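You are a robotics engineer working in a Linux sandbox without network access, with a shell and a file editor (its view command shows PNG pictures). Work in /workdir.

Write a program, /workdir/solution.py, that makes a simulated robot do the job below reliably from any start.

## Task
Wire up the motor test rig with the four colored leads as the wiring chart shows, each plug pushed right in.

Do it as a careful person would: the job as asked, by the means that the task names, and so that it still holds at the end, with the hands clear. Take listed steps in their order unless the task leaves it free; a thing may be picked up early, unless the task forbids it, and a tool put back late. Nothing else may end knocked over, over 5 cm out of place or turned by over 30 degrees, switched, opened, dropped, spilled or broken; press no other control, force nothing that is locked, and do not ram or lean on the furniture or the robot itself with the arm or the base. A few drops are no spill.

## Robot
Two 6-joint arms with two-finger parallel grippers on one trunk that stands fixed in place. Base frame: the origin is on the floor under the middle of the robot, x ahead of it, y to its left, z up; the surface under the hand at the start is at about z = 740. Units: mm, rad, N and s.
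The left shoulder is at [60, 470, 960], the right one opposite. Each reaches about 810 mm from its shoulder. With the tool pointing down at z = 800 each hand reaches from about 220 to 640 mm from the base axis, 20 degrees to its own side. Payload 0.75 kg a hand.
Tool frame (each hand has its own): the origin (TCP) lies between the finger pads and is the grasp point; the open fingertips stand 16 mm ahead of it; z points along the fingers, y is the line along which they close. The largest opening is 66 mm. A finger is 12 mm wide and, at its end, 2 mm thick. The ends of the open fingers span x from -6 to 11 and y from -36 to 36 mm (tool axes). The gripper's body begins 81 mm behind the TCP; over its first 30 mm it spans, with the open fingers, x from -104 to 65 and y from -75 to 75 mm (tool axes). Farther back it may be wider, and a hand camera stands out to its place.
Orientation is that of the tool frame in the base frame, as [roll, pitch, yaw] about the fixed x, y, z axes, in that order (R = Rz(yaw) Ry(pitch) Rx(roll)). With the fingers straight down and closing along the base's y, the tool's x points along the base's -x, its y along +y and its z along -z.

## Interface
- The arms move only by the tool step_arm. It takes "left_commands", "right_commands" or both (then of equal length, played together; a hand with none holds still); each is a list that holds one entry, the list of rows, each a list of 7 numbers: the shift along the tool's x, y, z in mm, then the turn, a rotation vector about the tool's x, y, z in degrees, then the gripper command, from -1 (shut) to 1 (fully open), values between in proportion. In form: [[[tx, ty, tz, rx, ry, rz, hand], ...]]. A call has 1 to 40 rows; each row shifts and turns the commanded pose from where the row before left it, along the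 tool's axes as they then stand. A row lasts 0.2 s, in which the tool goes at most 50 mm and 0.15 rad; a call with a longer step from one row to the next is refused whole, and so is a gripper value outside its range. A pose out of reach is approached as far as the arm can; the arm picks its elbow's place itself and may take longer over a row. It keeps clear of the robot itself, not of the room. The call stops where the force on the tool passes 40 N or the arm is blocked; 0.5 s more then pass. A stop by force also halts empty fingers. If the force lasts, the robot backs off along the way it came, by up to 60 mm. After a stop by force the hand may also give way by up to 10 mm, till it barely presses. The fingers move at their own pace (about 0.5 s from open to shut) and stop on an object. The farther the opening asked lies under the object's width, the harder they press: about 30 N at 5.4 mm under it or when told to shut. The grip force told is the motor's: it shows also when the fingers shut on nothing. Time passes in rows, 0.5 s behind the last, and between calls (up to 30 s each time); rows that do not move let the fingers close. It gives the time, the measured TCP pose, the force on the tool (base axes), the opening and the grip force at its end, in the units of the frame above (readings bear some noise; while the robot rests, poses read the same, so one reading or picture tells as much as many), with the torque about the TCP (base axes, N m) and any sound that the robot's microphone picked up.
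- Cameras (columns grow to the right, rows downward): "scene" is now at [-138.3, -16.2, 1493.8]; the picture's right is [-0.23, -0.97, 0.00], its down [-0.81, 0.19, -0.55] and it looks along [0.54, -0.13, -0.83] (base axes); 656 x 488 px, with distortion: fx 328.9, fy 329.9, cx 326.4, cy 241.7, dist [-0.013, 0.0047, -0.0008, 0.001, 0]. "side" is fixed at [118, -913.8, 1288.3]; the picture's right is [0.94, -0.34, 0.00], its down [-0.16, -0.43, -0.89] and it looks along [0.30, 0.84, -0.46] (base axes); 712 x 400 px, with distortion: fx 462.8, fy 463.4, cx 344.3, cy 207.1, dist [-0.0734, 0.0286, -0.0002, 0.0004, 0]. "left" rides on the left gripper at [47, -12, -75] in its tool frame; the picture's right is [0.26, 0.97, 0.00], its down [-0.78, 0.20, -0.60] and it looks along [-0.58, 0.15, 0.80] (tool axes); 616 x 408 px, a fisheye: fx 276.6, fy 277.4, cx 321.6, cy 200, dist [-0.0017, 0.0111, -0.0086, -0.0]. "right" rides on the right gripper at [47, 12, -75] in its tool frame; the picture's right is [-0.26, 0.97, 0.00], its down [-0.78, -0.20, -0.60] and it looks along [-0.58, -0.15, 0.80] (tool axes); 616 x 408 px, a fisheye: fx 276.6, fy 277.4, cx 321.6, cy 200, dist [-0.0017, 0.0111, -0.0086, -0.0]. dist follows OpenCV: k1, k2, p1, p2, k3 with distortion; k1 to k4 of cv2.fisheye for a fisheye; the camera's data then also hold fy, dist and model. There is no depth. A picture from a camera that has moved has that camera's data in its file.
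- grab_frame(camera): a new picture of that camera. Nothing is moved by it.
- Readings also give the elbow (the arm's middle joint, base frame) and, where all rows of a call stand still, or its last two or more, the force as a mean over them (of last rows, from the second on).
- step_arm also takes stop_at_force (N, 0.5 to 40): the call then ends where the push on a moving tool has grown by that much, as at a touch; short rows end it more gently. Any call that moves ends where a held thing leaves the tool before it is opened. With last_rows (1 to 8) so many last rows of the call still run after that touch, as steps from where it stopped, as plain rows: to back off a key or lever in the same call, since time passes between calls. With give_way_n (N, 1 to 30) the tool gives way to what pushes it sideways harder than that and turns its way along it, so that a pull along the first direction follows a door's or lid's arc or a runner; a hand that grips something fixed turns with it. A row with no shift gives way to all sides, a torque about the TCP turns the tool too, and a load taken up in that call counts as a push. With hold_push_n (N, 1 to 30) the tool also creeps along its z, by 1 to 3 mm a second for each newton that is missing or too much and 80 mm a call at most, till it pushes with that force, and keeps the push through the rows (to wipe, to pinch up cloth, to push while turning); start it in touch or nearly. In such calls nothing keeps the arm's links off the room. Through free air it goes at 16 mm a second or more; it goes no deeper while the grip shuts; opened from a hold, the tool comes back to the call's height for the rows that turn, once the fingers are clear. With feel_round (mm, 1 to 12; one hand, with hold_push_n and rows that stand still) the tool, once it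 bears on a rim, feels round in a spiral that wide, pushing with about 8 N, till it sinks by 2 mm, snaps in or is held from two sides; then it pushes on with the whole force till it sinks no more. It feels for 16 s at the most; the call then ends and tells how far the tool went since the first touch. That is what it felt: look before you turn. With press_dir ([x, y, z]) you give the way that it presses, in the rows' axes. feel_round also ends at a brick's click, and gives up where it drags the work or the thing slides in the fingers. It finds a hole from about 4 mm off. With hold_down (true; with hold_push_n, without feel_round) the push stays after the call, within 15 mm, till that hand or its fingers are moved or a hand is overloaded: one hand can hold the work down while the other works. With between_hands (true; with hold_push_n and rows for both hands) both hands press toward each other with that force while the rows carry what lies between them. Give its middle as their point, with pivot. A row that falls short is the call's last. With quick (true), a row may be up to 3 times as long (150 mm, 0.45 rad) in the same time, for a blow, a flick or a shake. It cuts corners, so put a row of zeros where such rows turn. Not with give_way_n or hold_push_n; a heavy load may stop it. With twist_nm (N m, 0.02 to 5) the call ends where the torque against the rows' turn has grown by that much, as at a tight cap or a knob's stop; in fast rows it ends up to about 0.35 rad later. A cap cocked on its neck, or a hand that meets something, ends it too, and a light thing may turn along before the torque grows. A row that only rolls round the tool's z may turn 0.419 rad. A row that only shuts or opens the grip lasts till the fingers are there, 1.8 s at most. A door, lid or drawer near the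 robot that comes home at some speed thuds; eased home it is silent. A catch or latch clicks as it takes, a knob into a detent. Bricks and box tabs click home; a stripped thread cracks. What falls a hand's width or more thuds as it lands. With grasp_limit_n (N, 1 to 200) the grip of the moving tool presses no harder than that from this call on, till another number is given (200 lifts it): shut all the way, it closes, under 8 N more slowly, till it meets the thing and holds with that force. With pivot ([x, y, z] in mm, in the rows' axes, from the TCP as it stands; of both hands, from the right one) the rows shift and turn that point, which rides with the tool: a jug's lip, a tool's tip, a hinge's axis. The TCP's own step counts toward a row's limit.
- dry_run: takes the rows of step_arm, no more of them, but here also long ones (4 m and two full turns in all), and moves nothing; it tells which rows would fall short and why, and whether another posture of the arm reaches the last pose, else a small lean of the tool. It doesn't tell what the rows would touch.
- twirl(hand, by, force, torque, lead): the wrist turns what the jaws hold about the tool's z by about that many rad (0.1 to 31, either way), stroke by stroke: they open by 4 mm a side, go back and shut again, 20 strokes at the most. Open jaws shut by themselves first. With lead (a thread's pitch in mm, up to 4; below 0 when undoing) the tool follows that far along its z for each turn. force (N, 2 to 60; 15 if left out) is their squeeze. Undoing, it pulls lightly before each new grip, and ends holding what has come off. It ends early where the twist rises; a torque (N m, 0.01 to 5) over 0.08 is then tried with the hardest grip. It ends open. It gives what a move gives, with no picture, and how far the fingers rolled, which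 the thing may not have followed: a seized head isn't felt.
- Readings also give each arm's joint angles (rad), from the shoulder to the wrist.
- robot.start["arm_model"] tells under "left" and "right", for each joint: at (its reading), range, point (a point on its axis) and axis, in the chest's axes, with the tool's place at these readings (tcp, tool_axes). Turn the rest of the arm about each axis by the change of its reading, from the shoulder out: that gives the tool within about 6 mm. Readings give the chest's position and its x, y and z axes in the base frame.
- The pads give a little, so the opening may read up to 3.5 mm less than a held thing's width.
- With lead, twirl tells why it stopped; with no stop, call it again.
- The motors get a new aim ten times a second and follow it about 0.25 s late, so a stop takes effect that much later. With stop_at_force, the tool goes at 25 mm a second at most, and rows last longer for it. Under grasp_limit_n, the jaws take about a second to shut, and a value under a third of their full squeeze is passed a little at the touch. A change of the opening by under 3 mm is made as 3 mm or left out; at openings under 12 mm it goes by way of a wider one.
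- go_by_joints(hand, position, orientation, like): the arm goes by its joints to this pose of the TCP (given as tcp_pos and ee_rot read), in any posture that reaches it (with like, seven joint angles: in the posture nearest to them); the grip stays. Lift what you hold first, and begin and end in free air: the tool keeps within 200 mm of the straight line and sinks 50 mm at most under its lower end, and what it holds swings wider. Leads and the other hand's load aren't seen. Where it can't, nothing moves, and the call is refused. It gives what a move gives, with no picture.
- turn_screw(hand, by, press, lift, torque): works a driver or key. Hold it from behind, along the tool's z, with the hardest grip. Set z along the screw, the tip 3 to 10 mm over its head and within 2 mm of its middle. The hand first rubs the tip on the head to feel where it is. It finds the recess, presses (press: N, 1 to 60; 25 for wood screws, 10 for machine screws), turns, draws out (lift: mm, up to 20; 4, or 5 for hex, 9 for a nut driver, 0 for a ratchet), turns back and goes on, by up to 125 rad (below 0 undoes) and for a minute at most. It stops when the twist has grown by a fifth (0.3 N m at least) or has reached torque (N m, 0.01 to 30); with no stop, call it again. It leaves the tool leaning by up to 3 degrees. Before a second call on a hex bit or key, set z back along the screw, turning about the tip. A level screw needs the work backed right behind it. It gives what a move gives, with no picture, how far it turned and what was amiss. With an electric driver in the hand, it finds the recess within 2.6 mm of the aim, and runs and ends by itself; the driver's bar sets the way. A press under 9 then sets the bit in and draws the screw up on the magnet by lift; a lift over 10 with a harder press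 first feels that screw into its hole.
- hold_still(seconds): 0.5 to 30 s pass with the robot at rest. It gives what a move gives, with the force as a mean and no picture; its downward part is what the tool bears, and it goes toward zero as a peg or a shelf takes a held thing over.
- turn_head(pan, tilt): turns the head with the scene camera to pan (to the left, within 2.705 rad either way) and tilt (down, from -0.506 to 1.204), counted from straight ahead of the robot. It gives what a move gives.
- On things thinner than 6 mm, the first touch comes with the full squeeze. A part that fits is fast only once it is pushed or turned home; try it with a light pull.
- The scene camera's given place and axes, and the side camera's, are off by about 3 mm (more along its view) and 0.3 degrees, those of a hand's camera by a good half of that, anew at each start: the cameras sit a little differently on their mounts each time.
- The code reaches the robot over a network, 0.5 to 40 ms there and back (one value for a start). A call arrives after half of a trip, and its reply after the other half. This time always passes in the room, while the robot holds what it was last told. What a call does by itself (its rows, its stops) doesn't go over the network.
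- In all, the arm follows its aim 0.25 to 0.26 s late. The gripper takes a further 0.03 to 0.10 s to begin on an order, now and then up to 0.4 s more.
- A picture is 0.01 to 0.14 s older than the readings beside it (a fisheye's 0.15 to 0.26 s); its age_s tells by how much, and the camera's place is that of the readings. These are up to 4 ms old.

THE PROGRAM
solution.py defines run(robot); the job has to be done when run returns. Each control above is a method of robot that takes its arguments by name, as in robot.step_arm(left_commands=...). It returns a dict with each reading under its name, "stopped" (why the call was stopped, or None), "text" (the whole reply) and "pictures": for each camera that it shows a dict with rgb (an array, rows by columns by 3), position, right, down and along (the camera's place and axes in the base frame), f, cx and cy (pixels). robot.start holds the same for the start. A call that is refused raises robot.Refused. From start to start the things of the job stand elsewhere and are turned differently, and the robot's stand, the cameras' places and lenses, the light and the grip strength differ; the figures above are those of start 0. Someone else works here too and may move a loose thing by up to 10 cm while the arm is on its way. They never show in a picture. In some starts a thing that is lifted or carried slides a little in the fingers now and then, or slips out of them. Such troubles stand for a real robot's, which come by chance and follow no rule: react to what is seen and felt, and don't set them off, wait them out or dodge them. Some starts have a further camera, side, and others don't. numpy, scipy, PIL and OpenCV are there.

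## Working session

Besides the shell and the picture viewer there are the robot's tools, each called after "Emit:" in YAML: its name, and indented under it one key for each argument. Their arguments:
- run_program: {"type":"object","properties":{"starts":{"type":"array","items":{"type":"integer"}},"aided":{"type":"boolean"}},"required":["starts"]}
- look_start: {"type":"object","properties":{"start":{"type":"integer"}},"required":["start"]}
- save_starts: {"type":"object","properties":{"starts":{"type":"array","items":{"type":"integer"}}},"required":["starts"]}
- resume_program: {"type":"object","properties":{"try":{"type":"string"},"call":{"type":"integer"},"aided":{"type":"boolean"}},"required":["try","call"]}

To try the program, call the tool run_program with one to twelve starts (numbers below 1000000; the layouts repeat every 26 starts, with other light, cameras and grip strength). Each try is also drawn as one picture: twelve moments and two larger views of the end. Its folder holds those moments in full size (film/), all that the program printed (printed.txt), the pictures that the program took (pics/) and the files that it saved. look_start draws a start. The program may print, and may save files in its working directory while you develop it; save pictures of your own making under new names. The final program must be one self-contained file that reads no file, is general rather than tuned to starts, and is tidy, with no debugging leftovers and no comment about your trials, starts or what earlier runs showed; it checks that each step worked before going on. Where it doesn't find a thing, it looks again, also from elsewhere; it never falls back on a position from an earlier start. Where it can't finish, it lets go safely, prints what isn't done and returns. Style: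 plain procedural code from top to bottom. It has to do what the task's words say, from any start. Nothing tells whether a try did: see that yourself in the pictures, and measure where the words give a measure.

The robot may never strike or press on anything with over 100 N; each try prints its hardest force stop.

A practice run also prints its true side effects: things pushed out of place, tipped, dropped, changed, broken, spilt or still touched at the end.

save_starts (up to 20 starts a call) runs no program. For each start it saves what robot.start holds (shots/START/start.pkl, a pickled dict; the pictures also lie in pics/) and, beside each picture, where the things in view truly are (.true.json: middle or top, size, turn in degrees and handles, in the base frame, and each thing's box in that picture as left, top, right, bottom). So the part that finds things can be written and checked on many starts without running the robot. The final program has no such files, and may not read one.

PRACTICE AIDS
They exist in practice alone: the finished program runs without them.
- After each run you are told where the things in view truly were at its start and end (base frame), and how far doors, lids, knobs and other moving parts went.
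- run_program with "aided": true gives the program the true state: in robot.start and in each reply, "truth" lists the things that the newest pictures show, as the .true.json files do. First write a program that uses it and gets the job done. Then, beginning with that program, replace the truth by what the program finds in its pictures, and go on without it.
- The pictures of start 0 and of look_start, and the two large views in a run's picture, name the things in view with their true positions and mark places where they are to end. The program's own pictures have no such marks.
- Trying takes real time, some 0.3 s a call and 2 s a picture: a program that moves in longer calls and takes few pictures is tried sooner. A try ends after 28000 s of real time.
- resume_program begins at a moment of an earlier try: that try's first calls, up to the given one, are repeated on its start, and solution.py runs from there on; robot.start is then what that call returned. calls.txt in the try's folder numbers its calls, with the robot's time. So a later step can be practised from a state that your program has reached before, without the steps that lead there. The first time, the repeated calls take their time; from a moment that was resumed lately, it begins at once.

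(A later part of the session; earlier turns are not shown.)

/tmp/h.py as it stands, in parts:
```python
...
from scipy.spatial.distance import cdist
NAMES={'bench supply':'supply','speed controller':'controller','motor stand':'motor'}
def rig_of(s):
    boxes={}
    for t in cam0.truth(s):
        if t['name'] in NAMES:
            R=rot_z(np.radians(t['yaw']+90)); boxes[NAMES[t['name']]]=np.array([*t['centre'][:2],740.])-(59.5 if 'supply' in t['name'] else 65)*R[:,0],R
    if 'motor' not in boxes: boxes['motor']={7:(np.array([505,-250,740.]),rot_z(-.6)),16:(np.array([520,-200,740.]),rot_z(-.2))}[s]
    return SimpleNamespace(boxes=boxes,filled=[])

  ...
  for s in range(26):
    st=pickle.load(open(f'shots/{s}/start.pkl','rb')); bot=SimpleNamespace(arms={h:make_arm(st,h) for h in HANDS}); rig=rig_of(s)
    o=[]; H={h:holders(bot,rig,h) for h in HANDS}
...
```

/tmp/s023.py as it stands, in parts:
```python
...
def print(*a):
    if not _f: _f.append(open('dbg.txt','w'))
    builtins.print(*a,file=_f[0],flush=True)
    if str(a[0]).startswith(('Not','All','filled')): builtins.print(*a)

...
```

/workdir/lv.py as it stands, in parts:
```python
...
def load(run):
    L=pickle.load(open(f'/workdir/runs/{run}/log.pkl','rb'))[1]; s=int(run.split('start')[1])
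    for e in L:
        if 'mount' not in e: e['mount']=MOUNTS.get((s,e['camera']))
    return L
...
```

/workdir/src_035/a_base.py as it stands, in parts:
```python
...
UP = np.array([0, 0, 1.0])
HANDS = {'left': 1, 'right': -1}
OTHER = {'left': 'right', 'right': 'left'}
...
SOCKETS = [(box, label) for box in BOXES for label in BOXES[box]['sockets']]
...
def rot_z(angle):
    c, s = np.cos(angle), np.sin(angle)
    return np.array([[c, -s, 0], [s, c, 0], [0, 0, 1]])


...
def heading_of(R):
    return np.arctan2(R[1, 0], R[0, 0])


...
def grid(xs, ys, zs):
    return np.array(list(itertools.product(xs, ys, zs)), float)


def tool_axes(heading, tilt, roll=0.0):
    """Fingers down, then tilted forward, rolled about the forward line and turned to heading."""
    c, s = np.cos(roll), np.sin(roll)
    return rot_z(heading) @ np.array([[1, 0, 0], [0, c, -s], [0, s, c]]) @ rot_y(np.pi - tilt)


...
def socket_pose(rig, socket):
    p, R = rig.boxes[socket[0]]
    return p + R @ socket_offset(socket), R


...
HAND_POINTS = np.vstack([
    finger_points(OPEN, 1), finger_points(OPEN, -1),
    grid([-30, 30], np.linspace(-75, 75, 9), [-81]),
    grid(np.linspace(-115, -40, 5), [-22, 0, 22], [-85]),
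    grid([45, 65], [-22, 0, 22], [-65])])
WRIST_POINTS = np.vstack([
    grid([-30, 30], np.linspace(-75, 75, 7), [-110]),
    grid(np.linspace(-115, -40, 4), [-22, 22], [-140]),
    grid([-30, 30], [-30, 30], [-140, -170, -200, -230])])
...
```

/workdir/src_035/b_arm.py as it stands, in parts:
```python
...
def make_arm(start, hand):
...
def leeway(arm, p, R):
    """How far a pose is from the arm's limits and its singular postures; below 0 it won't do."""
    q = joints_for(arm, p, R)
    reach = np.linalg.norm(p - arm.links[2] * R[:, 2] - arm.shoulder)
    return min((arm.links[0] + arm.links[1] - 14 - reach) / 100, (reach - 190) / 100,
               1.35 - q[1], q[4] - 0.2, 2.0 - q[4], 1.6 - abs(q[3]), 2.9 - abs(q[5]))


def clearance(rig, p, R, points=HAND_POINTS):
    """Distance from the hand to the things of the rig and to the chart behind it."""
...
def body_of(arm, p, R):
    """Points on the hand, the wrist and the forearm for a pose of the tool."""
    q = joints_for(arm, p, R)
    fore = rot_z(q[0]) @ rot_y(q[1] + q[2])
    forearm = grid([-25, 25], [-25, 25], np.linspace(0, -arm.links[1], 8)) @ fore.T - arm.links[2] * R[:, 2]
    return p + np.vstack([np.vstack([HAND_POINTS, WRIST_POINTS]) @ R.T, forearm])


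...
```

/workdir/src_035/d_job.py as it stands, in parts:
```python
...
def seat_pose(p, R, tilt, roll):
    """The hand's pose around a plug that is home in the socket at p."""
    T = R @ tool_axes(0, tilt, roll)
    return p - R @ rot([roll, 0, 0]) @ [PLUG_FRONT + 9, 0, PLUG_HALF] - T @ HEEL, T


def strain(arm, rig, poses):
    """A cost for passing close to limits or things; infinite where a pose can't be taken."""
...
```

```bash
cd /workdir && cat > hold_study.py <<'EOF'
import sys,time; sys.path.insert(0,'/tmp')
from h import *
import builtins
def holds(bot,rig,hand):
    foot,Q=rig.boxes['controller']; arm,side,out=bot.arms[hand],HANDS[hand],[]
    points=np.vstack([HAND_POINTS[HAND_POINTS[:,2]<-35],WRIST_POINTS])
    spots=np.vstack([grid([72,92],[0,25,48],[98]),grid([24],[0,25,50,80],[82.2]),grid([65,105],[82],[82.2])])
    for (x,y,z),h,t,sp in itertools.product(spots,np.radians(range(-105,16,15)),(0.3,0.55,0.75,0.9,1.05,1.2),np.radians(range(-90,91,30))):
        T=tool_axes(side*h,t)@rot_z(sp); p=foot+Q@[x,side*y,z]-T@[2.5,0,17]
        if leeway(arm,p,T)<.05: continue
        room=min(leeway(arm,p+k*UP,T) for k in (0,-20,45))
        if room<.05: continue
        gap=clearance(rig,p,T,points)
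        if gap>10: out.append(SimpleNamespace(p=p,R=T,body=body_of(arm,p,T)[::2],d=(x,y,round(np.degrees(h)),t,round(np.degrees(sp))),room=room,gap=gap,y=side*y))
    return out
for s in map(int,sys.argv[1:]):
    st=pickle.load(open(f'shots/{s}/start.pkl','rb')); bot=SimpleNamespace(arms={h:make_arm(st,h) for h in HANDS}); rig=rig_of(s)
    H={h:holds(bot,rig,h) for h in HANDS}; c=rig.boxes['controller']
    builtins.print(s,c[0][:2],round(np.degrees(heading_of(c[1]))),{h:len(H[h]) for h in H})
    for k in SOCKETS[3:5]:
        rig.filled=[x for x in SOCKETS if x!=k]; p,R=socket_pose(rig,k); o=[]
        for hand in HANDS:
            Hs=H[OTHER[hand]]
            if not Hs: continue
            B=np.array([h.body for h in Hs])
            for roll in (0,.3,.6,.9):
                best=None
                for tilt in (.45,):
                    for r in {roll,-roll}:
                        home,T=seat_pose(p,R,tilt,r)
                        if strain(bot.arms[hand],rig,[(home,T)])>6: continue
                        g=cKDTree(body_of(bot.arms[hand],home,T)).query(B.reshape(-1,3),distance_upper_bound=90)[0].reshape(len(Hs),-1).min(1)
                        g=np.minimum(g,90); i=np.argmax(g+np.array([min(h.room,.2)*50 for h in Hs]))
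                        if best is None or g[i]>best[0]: best=(g[i],r,Hs[i].d)
                o.append('%s%+.1f:%2.0f'%(hand[0],best[1],best[0])+(str(best[2]).replace(' ','').replace('np.float64','').replace('(','').replace(')','') if roll==.3 else '') if best else hand[0]+'-')
        builtins.print('    ',k[1].ljust(5),' '.join(o),flush=True)
EOF
(python hold_study.py 0 1 2 3 4 5 6 7 8 9 10 11 12 > /tmp/a.txt &  python hold_study.py 13 14 15 16 17 18 19 20 21 22 23 24 25 > /tmp/b.txt; wait); cat /tmp/a.txt /tmp/b.txt | sed 's/\.0,/,/g'
```

```text
0 [519. -95.] 0 {'left': 92, 'right': 1091}
     IN-   l- l- l- l- r+0.0: 8 r+0.3:2324,80,-60,0.55,30 r- r-
     OUT A l- l- l- l- r+0.0:30 r+0.3:4824,80,-30,0.75,-30 r- r-
1 [469.09 -84.6 ] -3 {'left': 187, 'right': 1381}
     IN-   l- l-0.3:9092,25,-90,0.75,30 l- l- r+0.0:10 r+0.3:3392,48,-45,0.75,-30 r- r-
     OUT A l- l- l- l- r+0.0:35 r+0.3:4792,48,-45,0.75,-30 r- r-
2 [467.01  -5.87] -1 {'left': 1066, 'right': 1028}
     IN-   l+0.0:63 l-0.3:7524,80,-75,0.55,90 l- l- r+0.0:25 r+0.3:5092,48,-75,0.55,0 r- r-
     OUT A l+0.0:17 l-0.3:4792,48,-75,0.55,90 l- l- r+0.0:59 r+0.3:8724,80,-75,0.75,-90 r- r-
3 [498.01   1.87] 1 {'left': 747, 'right': 722}
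     IN-   l+0.0:74 l-0.3:9092,48,-75,0.75,30 l- l- r- r+0.3:4272,48,-75,0.55,0 r- r-
     OUT A l- l-0.3:6472,48,-90,0.9,30 l- l- r+0.0:52 r+0.3:7572,48,-75,0.55,-60 r- r-
4 [495.04 -90.27] 2 {'left': 148, 'right': 1082}
     IN-   l- l-0.3:83105,82,-60,0.3,0 l- l- r+0.0: 9 r+0.3:2372,48,-45,0.75,-30 r- r-
     OUT A l- l- l- l- r+0.0:28 r+0.3:4424,80,-45,0.55,30 r- r-
5 [460.48  -7.08] -7 {'left': 994, 'right': 1091}
     IN-   l+0.0:48 l-0.3:8024,80,-75,0.55,90 l- l- r+0.0:22 r+0.3:5092,25,-90,0.9,0 r- r-
     OUT A l+0.0:18 l-0.3:4572,48,-75,0.55,30 l- l- r+0.0:63 r+0.3:71105,82,-30,0.55,-30 r- r-
6 [533.19 -51.6 ] -11 {'left': 151, 'right': 807}
     IN-   l- l-0.3:7092,48,-60,0.55,90 l- l- r- r+0.3:1624,80,-60,0.55,30 r- r-
     OUT A l- l- l- l- r+0.0:19 r+0.3:4024,80,-45,0.55,30 r- r-
7 [541.63 -42.95] -8 {'left': 133, 'right': 736}
     IN-   l- l-0.3:8872,48,-75,0.9,0 l- l- r- r+0.3:1124,80,-15,0.75,90 r- r-
     OUT A l- l- l- l- r+0.0:16 r+0.3:4324,80,-45,0.55,30 r- r-
8 [483.01  11.87] 1 {'left': 954, 'right': 479}
     IN-   l+0.0:43 l-0.3:6592,48,-60,0.55,90 l- l- r- r+0.3:5292,48,-75,0.55,0 r- r-
     OUT A l+0.0:12 l-0.3:3092,48,-45,0.55,30 l- l- r+0.0:64 r- r- r-
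9 [449.09  55.4 ] -3 {'left': 1497, 'right': 650}
     IN-   l+0.0:68 l-0.3:9092,25,-90,0.9,0 l- l- r- r+0.3:5792,48,-90,0.55,0 r- r-
     OUT A l+0.0:37 l-0.3:6092,25,-90,0.9,0 l- l- r+0.0:64 r+0.3:9092,48,-90,0.55,-30 r- r-
10 [490.01  39.13] -1 {'left': 1142, 'right': 381}
     IN-   l+0.0:29 l-0.3:5872,48,-60,0.55,30 l- l- r- r+0.3:5092,48,-75,0.55,0 r- r-
     OUT A l+0.0:10 l-0.3:3272,48,-60,0.55,30 l- l- r+0.0:61 r+0.3:8492,48,-75,0.55,-30 r- r-
11 [500.01  -3.87] -1 {'left': 686, 'right': 645}
     IN-   l+0.0:55 l-0.3:7972,25,-90,0.9,0 l- l- r- r+0.3:4792,25,-75,0.9,0 r- r-
     OUT A l- l-0.3:4792,25,-75,0.9,0 l- l- r+0.0:53 r+0.3:70105,82,-15,0.55,-60 r- r-
12 [534. -98.] 0 {'left': 40, 'right': 1044}
     IN-   l- l- l- l- r+0.0: 8 r+0.3: 924,80,-30,0.75,-90 r- r-
     OUT A l- l- l- l- r+0.0:15 r+0.3:3324,80,-30,0.75,-90 r- r-
13 [471.48 -49.92] 7 {'left': 662, 'right': 1075}
     IN-   l+0.0:63 l-0.3:8692,25,-90,0.75,30 l- l- r+0.0:16 r+0.3:4572,48,-75,0.55,-30 r- r-
     OUT A l- l-0.3:5092,25,-90,0.9,0 l- l- r+0.0:50 r+0.3:8592,25,-75,0.75,-30 r- r-
14 [507.01   0.87] 1 {'left': 714, 'right': 551}
     IN-   l+0.0:36 l-0.3:5672,48,-60,0.55,30 l- l- r- r+0.3:3592,48,-45,0.75,-30 r- r-
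     OUT A l- l-0.3:3072,48,-60,0.55,30 l- l- r+0.0:43 r+0.3:66105,82,-15,0.55,-90 r- r-
15 [515.8    1.17] -9 {'left': 512, 'right': 530}
     IN-   l+0.0:46 l-0.3:6392,48,-45,0.55,30 l- l- r- r+0.3:3392,48,-60,0.75,-30 r- r-
     OUT A l+0.0:14 l-0.3:3692,48,-45,0.55,30 l- l- r+0.0:45 r+0.3:5892,48,-60,0.75,-30 r- r-
16 [523.04  -0.73] -2 {'left': 545, 'right': 434}
     IN-   l+0.0:56 l-0.3:6792,25,-75,0.9,0 l- l- r- r+0.3:3492,48,-45,0.75,-30 r- r-
     OUT A l- l-0.3:4792,25,-75,0.9,0 l- l- r+0.0:51 r+0.3:7524,80,-75,0.55,0 r- r-
17 [512.01 -58.13] 1 {'left': 206, 'right': 734}
     IN-   l- l-0.3:5792,48,-45,0.55,30 l- l- r+0.0: 9 r+0.3:3592,48,-45,0.75,-30 r- r-
     OUT A l- l- l- l- r+0.0:40 r+0.3:5292,48,-45,0.75,-30 r- r-
18 [494.48  46.08] 7 {'left': 1336, 'right': 226}
     IN-   l+0.0:32 l-0.3:4492,48,-45,0.75,0 l- l- r- r+0.3:6192,48,-90,0.75,30 r- r-
     OUT A l+0.0: 9 l-0.3:2872,25,-75,0.9,0 l- l- r+0.0:67 r+0.3:9092,48,-75,0.55,-30 r- r-
19 [534. 102.] 0 {'left': 1135, 'right': 58}
     IN-   l+0.0:29 l-0.3:6024,80,-45,0.75,60 l- l- r- r- r- r-
     OUT A l+0.0: 8 l-0.3:1124,80,-45,0.75,60 l- l- r- r- r- r-
20 [487.01   9.13] -1 {'left': 959, 'right': 667}
     IN-   l+0.0:55 l-0.3:7972,25,-90,0.9,0 l- l- r- r+0.3:4792,25,-75,0.9,0 r- r-
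     OUT A l+0.0:21 l-0.3:4792,25,-75,0.9,0 l- l- r+0.0:55 r+0.3:7672,25,-90,0.9,0 r- r-
21 [556.09 -62.4 ] 3 {'left': 86, 'right': 534}
     IN-   l- l- l- l- r+0.0: 9 r+0.3:1124,80,-30,0.75,90 r- r-
     OUT A l- l- l- l- r+0.0:15 r+0.3:4524,80,-30,0.55,-30 r- r-
22 [484.   2.] 0 {'left': 947, 'right': 869}
     IN-   l+0.0:56 l-0.3:7424,80,-75,0.55,90 l- l- r+0.0:21 r+0.3:4792,25,-75,0.9,0 r- r-
     OUT A l+0.0:21 l-0.3:4792,25,-75,0.9,0 l- l- r+0.0:56 r+0.3:7872,25,-90,0.9,0 r- r-
23 [522.  50.] 0 {'left': 940, 'right': 222}
     IN-   l+0.0:27 l-0.3:5724,80,-60,0.55,90 l- l- r- r- r- r-
     OUT A l+0.0:11 l-0.3:1524,80,-45,0.55,-90 l- l- r- r+0.3:7124,80,-60,0.75,-90 r- r-
24 [534.  52.] 0 {'left': 727, 'right': 115}
     IN-   l+0.0:13 l-0.3:3224,80,-15,0.75,60 l- l- r- r- r- r-
     OUT A l+0.0: 7 l-0.3:1024,80,-15,0.75,60 l- l- r- r+0.3:5772,48,-60,0.55,-30 r- r-
25 [491.25 -15.67] 5 {'left': 788, 'right': 635}
     IN-   l+0.0:53 l-0.3:6492,48,-60,0.55,30 l- l- r+0.0:25 r+0.3:4892,25,-75,0.9,0 r- r-
     OUT A l- l-0.3:3792,25,-75,0.75,0 l- l- r+0.0:59 r-0.3:3192,25,-75,0.9,0 r- r-
```

```bash
cd /workdir
cat > sh.py <<'EOF'
"condensed log: python sh.py RUN S [t0 t1]"
import sys,re
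L=open(f'runs/{sys.argv[1]}_start{sys.argv[2]}/dbg.txt').read().split('\n'); t0,t1=(map(float,sys.argv[3:5]) if len(sys.argv)>4 else (0,1e9)); on=t0==0
for l in L:
    if l.startswith('=='):
        m=re.search(r' (\d+)( \[|$)',l)
        if m: on=t0<=int(m[1])<=t1
    if on and not l.startswith(('     push','   kind','mount','   chart')) and 'heard: snap' not in l:
        l=re.sub(r'array|np.float64','',l); l=re.sub(r' +',' ',l).replace('[ ','[').replace(' ]',']')
        if l.startswith(' in'): l=re.sub(r'(-?[\d.]+:-?\d+ )+(-?[\d.]+:-?\d+ )',r'\2',l)
        print(l[:190])
EOF
python sh.py 035 0 330 2000
```

```text
== red 333 [(([388., -130.]), 20, 0.99), (([364., -120.]), -180, 0.98)]
 plan right [364. -120. 745.5] -180 tilt 0.25 False IN+ (([390. , 0. , 745.5]), 0) 5.7
 table red ['[375.8 -123.4 744.5] 29 m1.50 s0.52', '[375.2 -124.4 742.4] -154 m1.64 s0.59', '[361.9 -112.3 750.5] 8 m1.41 s0.50', '[360.6 -113.3 749.4] -173 m1.56 s0.55']
 plan right [375.2 -124.4 745.5] -154 tilt 0 False IN+ (([370. , -20. , 745.5]), 0) 6.8
 table red ['[377.5 -127.5 744.2] 28 m1.42 s0.44', '[379.2 -128.6 750.1] -156 m1.70 s0.63', '[364. -117.6 751.6] 5 m1.57 s0.71', '[363.4 -117.7 750.5] -173 m1.53 s0.58']
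 table red ['[381.1 -130.1 750.6] 28 m1.37 s0.43', '[381.6 -131.5 749.2] -155 m1.63 s0.58']
 table red ['[383.1 -132.8 747.] -156 m1.64 s0.57']
 down [2.1 1.8 9.5] 5.5 [0.6 0. 14.9] 5
 grip 0.0 23.8 [-2.3 1. -1.4] [-1.7 -0.4 -0.3] [0.9 2.4 4.7]
RESULT not taken
== yellow 391 [(([336., -104.]), 100, 1.12)]
 plan right [336. -104. 745.5] 100 tilt 0.45 False OUT A 0 3.5
 table yellow ['[336.9 -96.4 751.7] 101 m2.16 s0.89', '[336.8 -92.4 748.4] -79 m1.46 s0.50']
 table yellow ['[338.4 -102.2 751.6] 101 m2.25 s0.93', '[337.5 -94.7 750.7] -81 m1.46 s0.43']
 table yellow ['[339.4 -103.3 750.6] 101 m2.26 s0.92', '[338.9 -99.1 749.4] -76 m1.51 s0.47']
 down [0.1 0.2 -1.6] -4.5 [-0.6 -3.7 9.9] 2.6
 grip 9.9 29.6 [2.2 2.4 3.5] [2.1 2.6 4.5] [1. 1.1 -0.9]
 box OUT A [-8.3 -5.7 -5.1] [0.6 1.1 1.3] 0.9
 socket moved [8.7 -5.3 -2.] 1.0 tip [-26. -0.2 29.7] 0.76 6.8 at [-81.3 18. 4.]
 socket moved [-2.4 1.9 3.6] 0.85 tip [-26. -0.2 29.7] 0.91 1.5 at [-19.3 2.1 -3.4]
 socket moved [-0.7 0.4 0.6] 0.86 tip [-26. -0.2 29.7] 0.85 1.4 at [-7. -0.5 -0.3]
 in [0. 0.3] [-3.6 0.1 1.] 2.6:-11 [2.6 1.3 -0.9] T [1.5 1.6 -0.5] y-2 p-1 box[585 -95]1
 box OUT A [-8. -14.2 5.2] [-1.2 1.5 0.5] 0.51
 check OUT A gap 2.7 0.84
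RESULT doubt OUT A
 box controller [529. -100.5 740.] 3 0.88
== inspect ('controller', 'OUT A') 492
 box OUT A [-7.5 -4.6 -4.7] [1.2 0.8 1.7] 0.93
 check OUT A gap 5.4 1.0
 again [4.6 -3.4 1.5] 0.74
 box OUT A [-3.2 -11. 1.5] [-0.4 1.9 1.3] 0.54
 check OUT A gap 2.7 0.96
RESULT doubt OUT A
 box controller [538.4 -105.2 740.] 6 0.85
== inspect ('controller', 'OUT A') 541
 box OUT A [-7.1 -3.9 -4.] [1.3 0.5 2.] 0.9
 check OUT A gap 4.5 1.0
 again [4.7 -4.5 0.9] 0.62
 box OUT A [-14.4 -14.1 10.1] [-1.8 0.5 -0.3] 0.46
 box OUT A [-10.2 -14.4 6.3] [-0.1 0.5 1.8] 0.46
RESULT in OUT A
 box controller [543.4 -111.8 740.] 9 0.87
== black 596 [(([438., -346.]), 10, 1.27), (([454., -434.]), 10, 1.24)]
 plan right [454. -434. 745.5] 10 tilt 0.12 False - (([350. , 20. , 745.5]), 30) 4.5
 table black ['[450.9 -432.1 750.] 11 m2.09 s1.00', '[451.7 -431.9 749.5] -169 m1.41 s0.62']
 table black ['[451.4 -437.1 748.3] 11 m2.10 s0.88', '[451.5 -436.2 752.] -168 m1.52 s0.60']
 table black ['[452.6 -439.4 746.9] 11 m2.20 s0.89', '[451.7 -439.1 747.3] -168 m1.49 s0.48']
 down [-1.2 1.3 -1.9] -4.5 [-2.3 -0.1 9.5] 2.3
 grip 9.9 30.2 [2.7 0.3 2.1] [4.2 -1. 3.1] [-5. -0.1 1.5]
RESULT relay
 down [1.3 1.9 3.9] -3.0 [-5.5 -9.7 7.4] 2.2
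== black 647 [(([350., 32.]), 80, 1.21), (([400., -314.]), -50, 0.83)]
 plan right [350. 32. 745.5] 80 tilt 0.25 False - (([410. , 0. , 745.5]), 0) 4.4
 table black ['[343.5 29.6 752.3] 87 m1.70 s0.89', '[343.4 28.3 750.3] -93 m1.21 s0.70']
 table black ['[347.2 27.4 752.] 86 m1.61 s0.89']
 table black ['[348.7 26.6 751.3] 86 m1.80 s0.91', '[348.6 32.6 752.4] -92 m1.08 s0.49']
 down [0.5 0.2 -3.7] -7.0 [-0.6 -2. 12.] 1.8
 grip 9.9 29.8 [0.6 0.9 0.3] [0.4 1.9 1.3] [-4.7 -7.5 1.8]
RESULT relay
 down [1.7 2.7 0.1] -5.5 [0.1 1.6 6.8] 2.1
== black 694 [(([416., 16.]), 40, 1.2), (([364., -232.]), -60, 0.67)]
 plan right [416. 16. 745.5] 40 tilt 0.25 False - (([430. , -40. , 745.5]), -30) 4.9
 table black ['[409. 12.5 747.6] 40 m2.24 s0.96', '[409.7 13.2 749.] -140 m1.54 s0.57']
 table black ['[412.8 10.9 746.5] 40 m2.16 s0.87', '[409.2 8.5 747.4] -139 m1.56 s0.57']
 table black ['[414.8 9.8 746.7] 40 m2.14 s0.88', '[412.8 8.8 747.8] -139 m1.41 s0.46']
 down [0.5 0.1 -0.8] -2.0 [1. 1. 10.6] 2.2
 grip 9.9 30.0 [-0.2 -0. -0.3] [-0.7 -0.2 0.7] [1.1 1.2 2.2]
RESULT relay
 down [0.1 0.4 -1.4] -3.0 [-1.1 -0.2 5.] 1.8
== black 736 [(([450., -32.]), 10, 1.13), (([390., -272.]), -70, 0.95)]
 plan right [450. -32. 745.5] 10 tilt 0.4 False - (([410. , 40. , 745.5]), 30) 4.7
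 table black ['[441.5 -38.4 741.3] 12 m2.21 s0.98', '[442.4 -37.7 745.5] -170 m1.52 s0.59']
 table black ['[446.5 -39.9 741.7] 11 m2.10 s0.91', '[445.6 -39.8 742.6] -168 m1.38 s0.49']
 table black ['[448.1 -40.6 742.] 11 m2.13 s0.90']
 down [-0.3 0.2 1.4] -2.0 [-3.5 -3.5 7.8] 1.7
 grip 9.9 29.6 [1.4 0.7 2.1] [0.1 0.4 3.1] [-1.6 -2.7 1.4]
RESULT relay
 down [0.1 0.4 1.9] -0.5 [-5.2 -8.5 5.2] 1.9
== black 781 [(([412., 52.]), 50, 1.18), (([390., -272.]), -80, 0.94)]
 plan left [412. 52. 745.5] 50 tilt 0.35 False - -0.15 3.1
 table black ['[417.7 50.1 751.3] 46 m2.06 s1.00', '[422. 54.9 749.9] -132 m1.34 s0.57']
 table black ['[415.5 48.4 750.1] 46 m2.12 s0.95', '[419.2 52.3 750.8] -132 m1.40 s0.52']
 table black ['[414.6 47.3 749.1] 45 m2.13 s0.88', '[417.4 50.3 748.7] -132 m1.45 s0.49']
 down [0.4 -0.2 -2.9] -7.0 [-0.2 -3.2 13.4] 1.8
 grip 9.9 30.4 [1.5 -1.7 0.] [1.7 -0.6 1.] [-1.4 1.4 0.8]
 box - [1.4 0.6 -0.1] [2.5 -1.1 -1.4] 0.7
 socket moved [-1.6 -9.5 2.2] 0.98 tip [-33. -0. 23.5] 0.76 2.8 at [-68.9 -3.3 -0.6]
 socket moved [-1.1 3.5 -1.3] 0.99 tip [-33. -0. 23.5] 0.75 1.0 at [-20.8 -6.7 1.3]
 socket moved [-0.1 0.8 -0.8] 0.98 tip [-33. -0. 23.5] 0.81 0.9 at [-7.2 -0.5 1.5]
 in [0. 0.3] [-4. -0.7 0.1] 5.3:-5 [5.3 0.1 -0.3] T [5.8 0.5 0.] y2 p0 box[590 99]1
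 box - [2.9 5.3 0.1] [2.8 -1. -3.5] 0.82
 check - gap 0.4 0.67
RESULT in -
 box supply [533.8 105.2 740.] -1 0.86
== black 867 [(([372., -146.]), -90, 0.87)]
 plan right [372. -146. 745.5] -90 tilt 0.45 False IN- 0 3.6
 table black ['[360.8 -147.2 739.] -86 m2.00 s0.94', '[361.7 -144.5 745.4] 94 m1.30 s0.54']
 table black ['[364.6 -147.5 741.] -87 m1.99 s0.91', '[365. -152.2 740.5] 90 m1.20 s0.43']
 table black ['[366.4 -151.6 739.8] -88 m1.85 s0.83', '[366.6 -152.5 741.1] 91 m1.13 s0.41']
 down [1.2 -0.2 4.5] 3.0 [0.7 0.6 7.3] 2.6
 grip 1.8 30.2 [1.2 -0. 0.6] [0.2 4. 1.6] [1.9 1.3 4.3]
RESULT not taken
== black 895 [(([398., -160.]), -70, 1.15)]
 plan right [398. -160. 745.5] -70 tilt 0.45 False IN- 0 3.5
 table black ['[383.1 -158.7 745.6] -72 m1.64 s0.99', '[384. -160.7 746.2] 109 m0.93 s0.58', '[403.9 -204. 740.3] -106 m0.99 s0.49']
 table black ['[386.5 -159.9 745.4] -73 m1.87 s0.96', '[388.1 -163.3 746.4] 109 m1.15 s0.55']
 table black ['[388.4 -161.4 745.] -73 m1.98 s0.94', '[390.3 -166.1 745.3] 109 m1.26 s0.51']
 down [0.9 0. -2.3] -4.5 [-2.7 -3.2 5.6] 2.1
 grip 9.9 29.9 [1.3 0.8 -0.6] [0.6 -0.2 0.4] [-1.6 -1.3 5.5]
 ! right 922 ['heard: thud']
 box IN- [-7.2 -3.3 -4.4] [1.2 0.6 1.9] 0.77
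 socket moved [8.8 -6.7 -1.6] 0.99 tip [-35.1 0.6 27.9] 0.75 2.3 at [-78. 18.3 3.2]
 socket moved [-5. 3.1 3.8] 1.0 tip [-35.1 0.6 27.9] 0.78 0.3 at [-16.3 0.2 -4.1]
 socket moved [-0.7 0.3 1.] 1.0 tip [-35.1 0.6 27.9] 0.74 0.5 at [-6.6 -0.2 0.2]
 in [0. 0.3] [-3.5 -0.4 0.1] 7.1:-5 [7.1 0.5 -0.2] T [6.3 0.2 0.5] y0 p1 box[607 -103]9
 box IN- [4. 5.9 -4.4] [1.2 0.6 -2.2] 0.87
 check IN- gap 7.6 0.73
RESULT doubt IN-
 box controller [551.4 -100.9 740.] 4 0.83
== inspect ('controller', 'IN-') 990
 box IN- [-8.3 -3.4 -4.9] [1.1 1. 2.4] 0.89
 check IN- gap 5.0 0.73
 again [3.9 -3.8 1.7] 0.68
 box IN- [-6.4 -3.2 -4.6] [1.2 0.8 2.] 0.85
 check IN- gap 4.6 0.44
RESULT doubt IN-
== inspect ('controller', 'IN-') 1033
 box IN- [-8.3 -3.7 -5.] [1.1 1.1 2.4] 0.87
 check IN- gap -2.0 0.43
== red 1043 [(([446., -46.]), 160, 1.04), (([450., -36.]), 80, 0.8)]
 plan right [450. -36. 745.5] 80 tilt 0.25 False + (([350. , -80. , 745.5]), -90) 5.4
 table red ['[443.4 -42.8 752.2] 82 m1.79 s0.66']
 table red ['[445.9 -45.9 752.6] 82 m1.70 s0.62']
 table red ['[448. -47.3 751.8] 81 m1.64 s0.56']
 down [1.8 -0.1 7.8] 3.0 [-1.8 -4. 9.3] 4.7
 grip 0.0 23.5 [0.4 1.7 0.5] [-2.7 -2. 1.5] [-5.7 -5.3 3.]
RESULT not taken
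Not done: supply +, controller IN+
```

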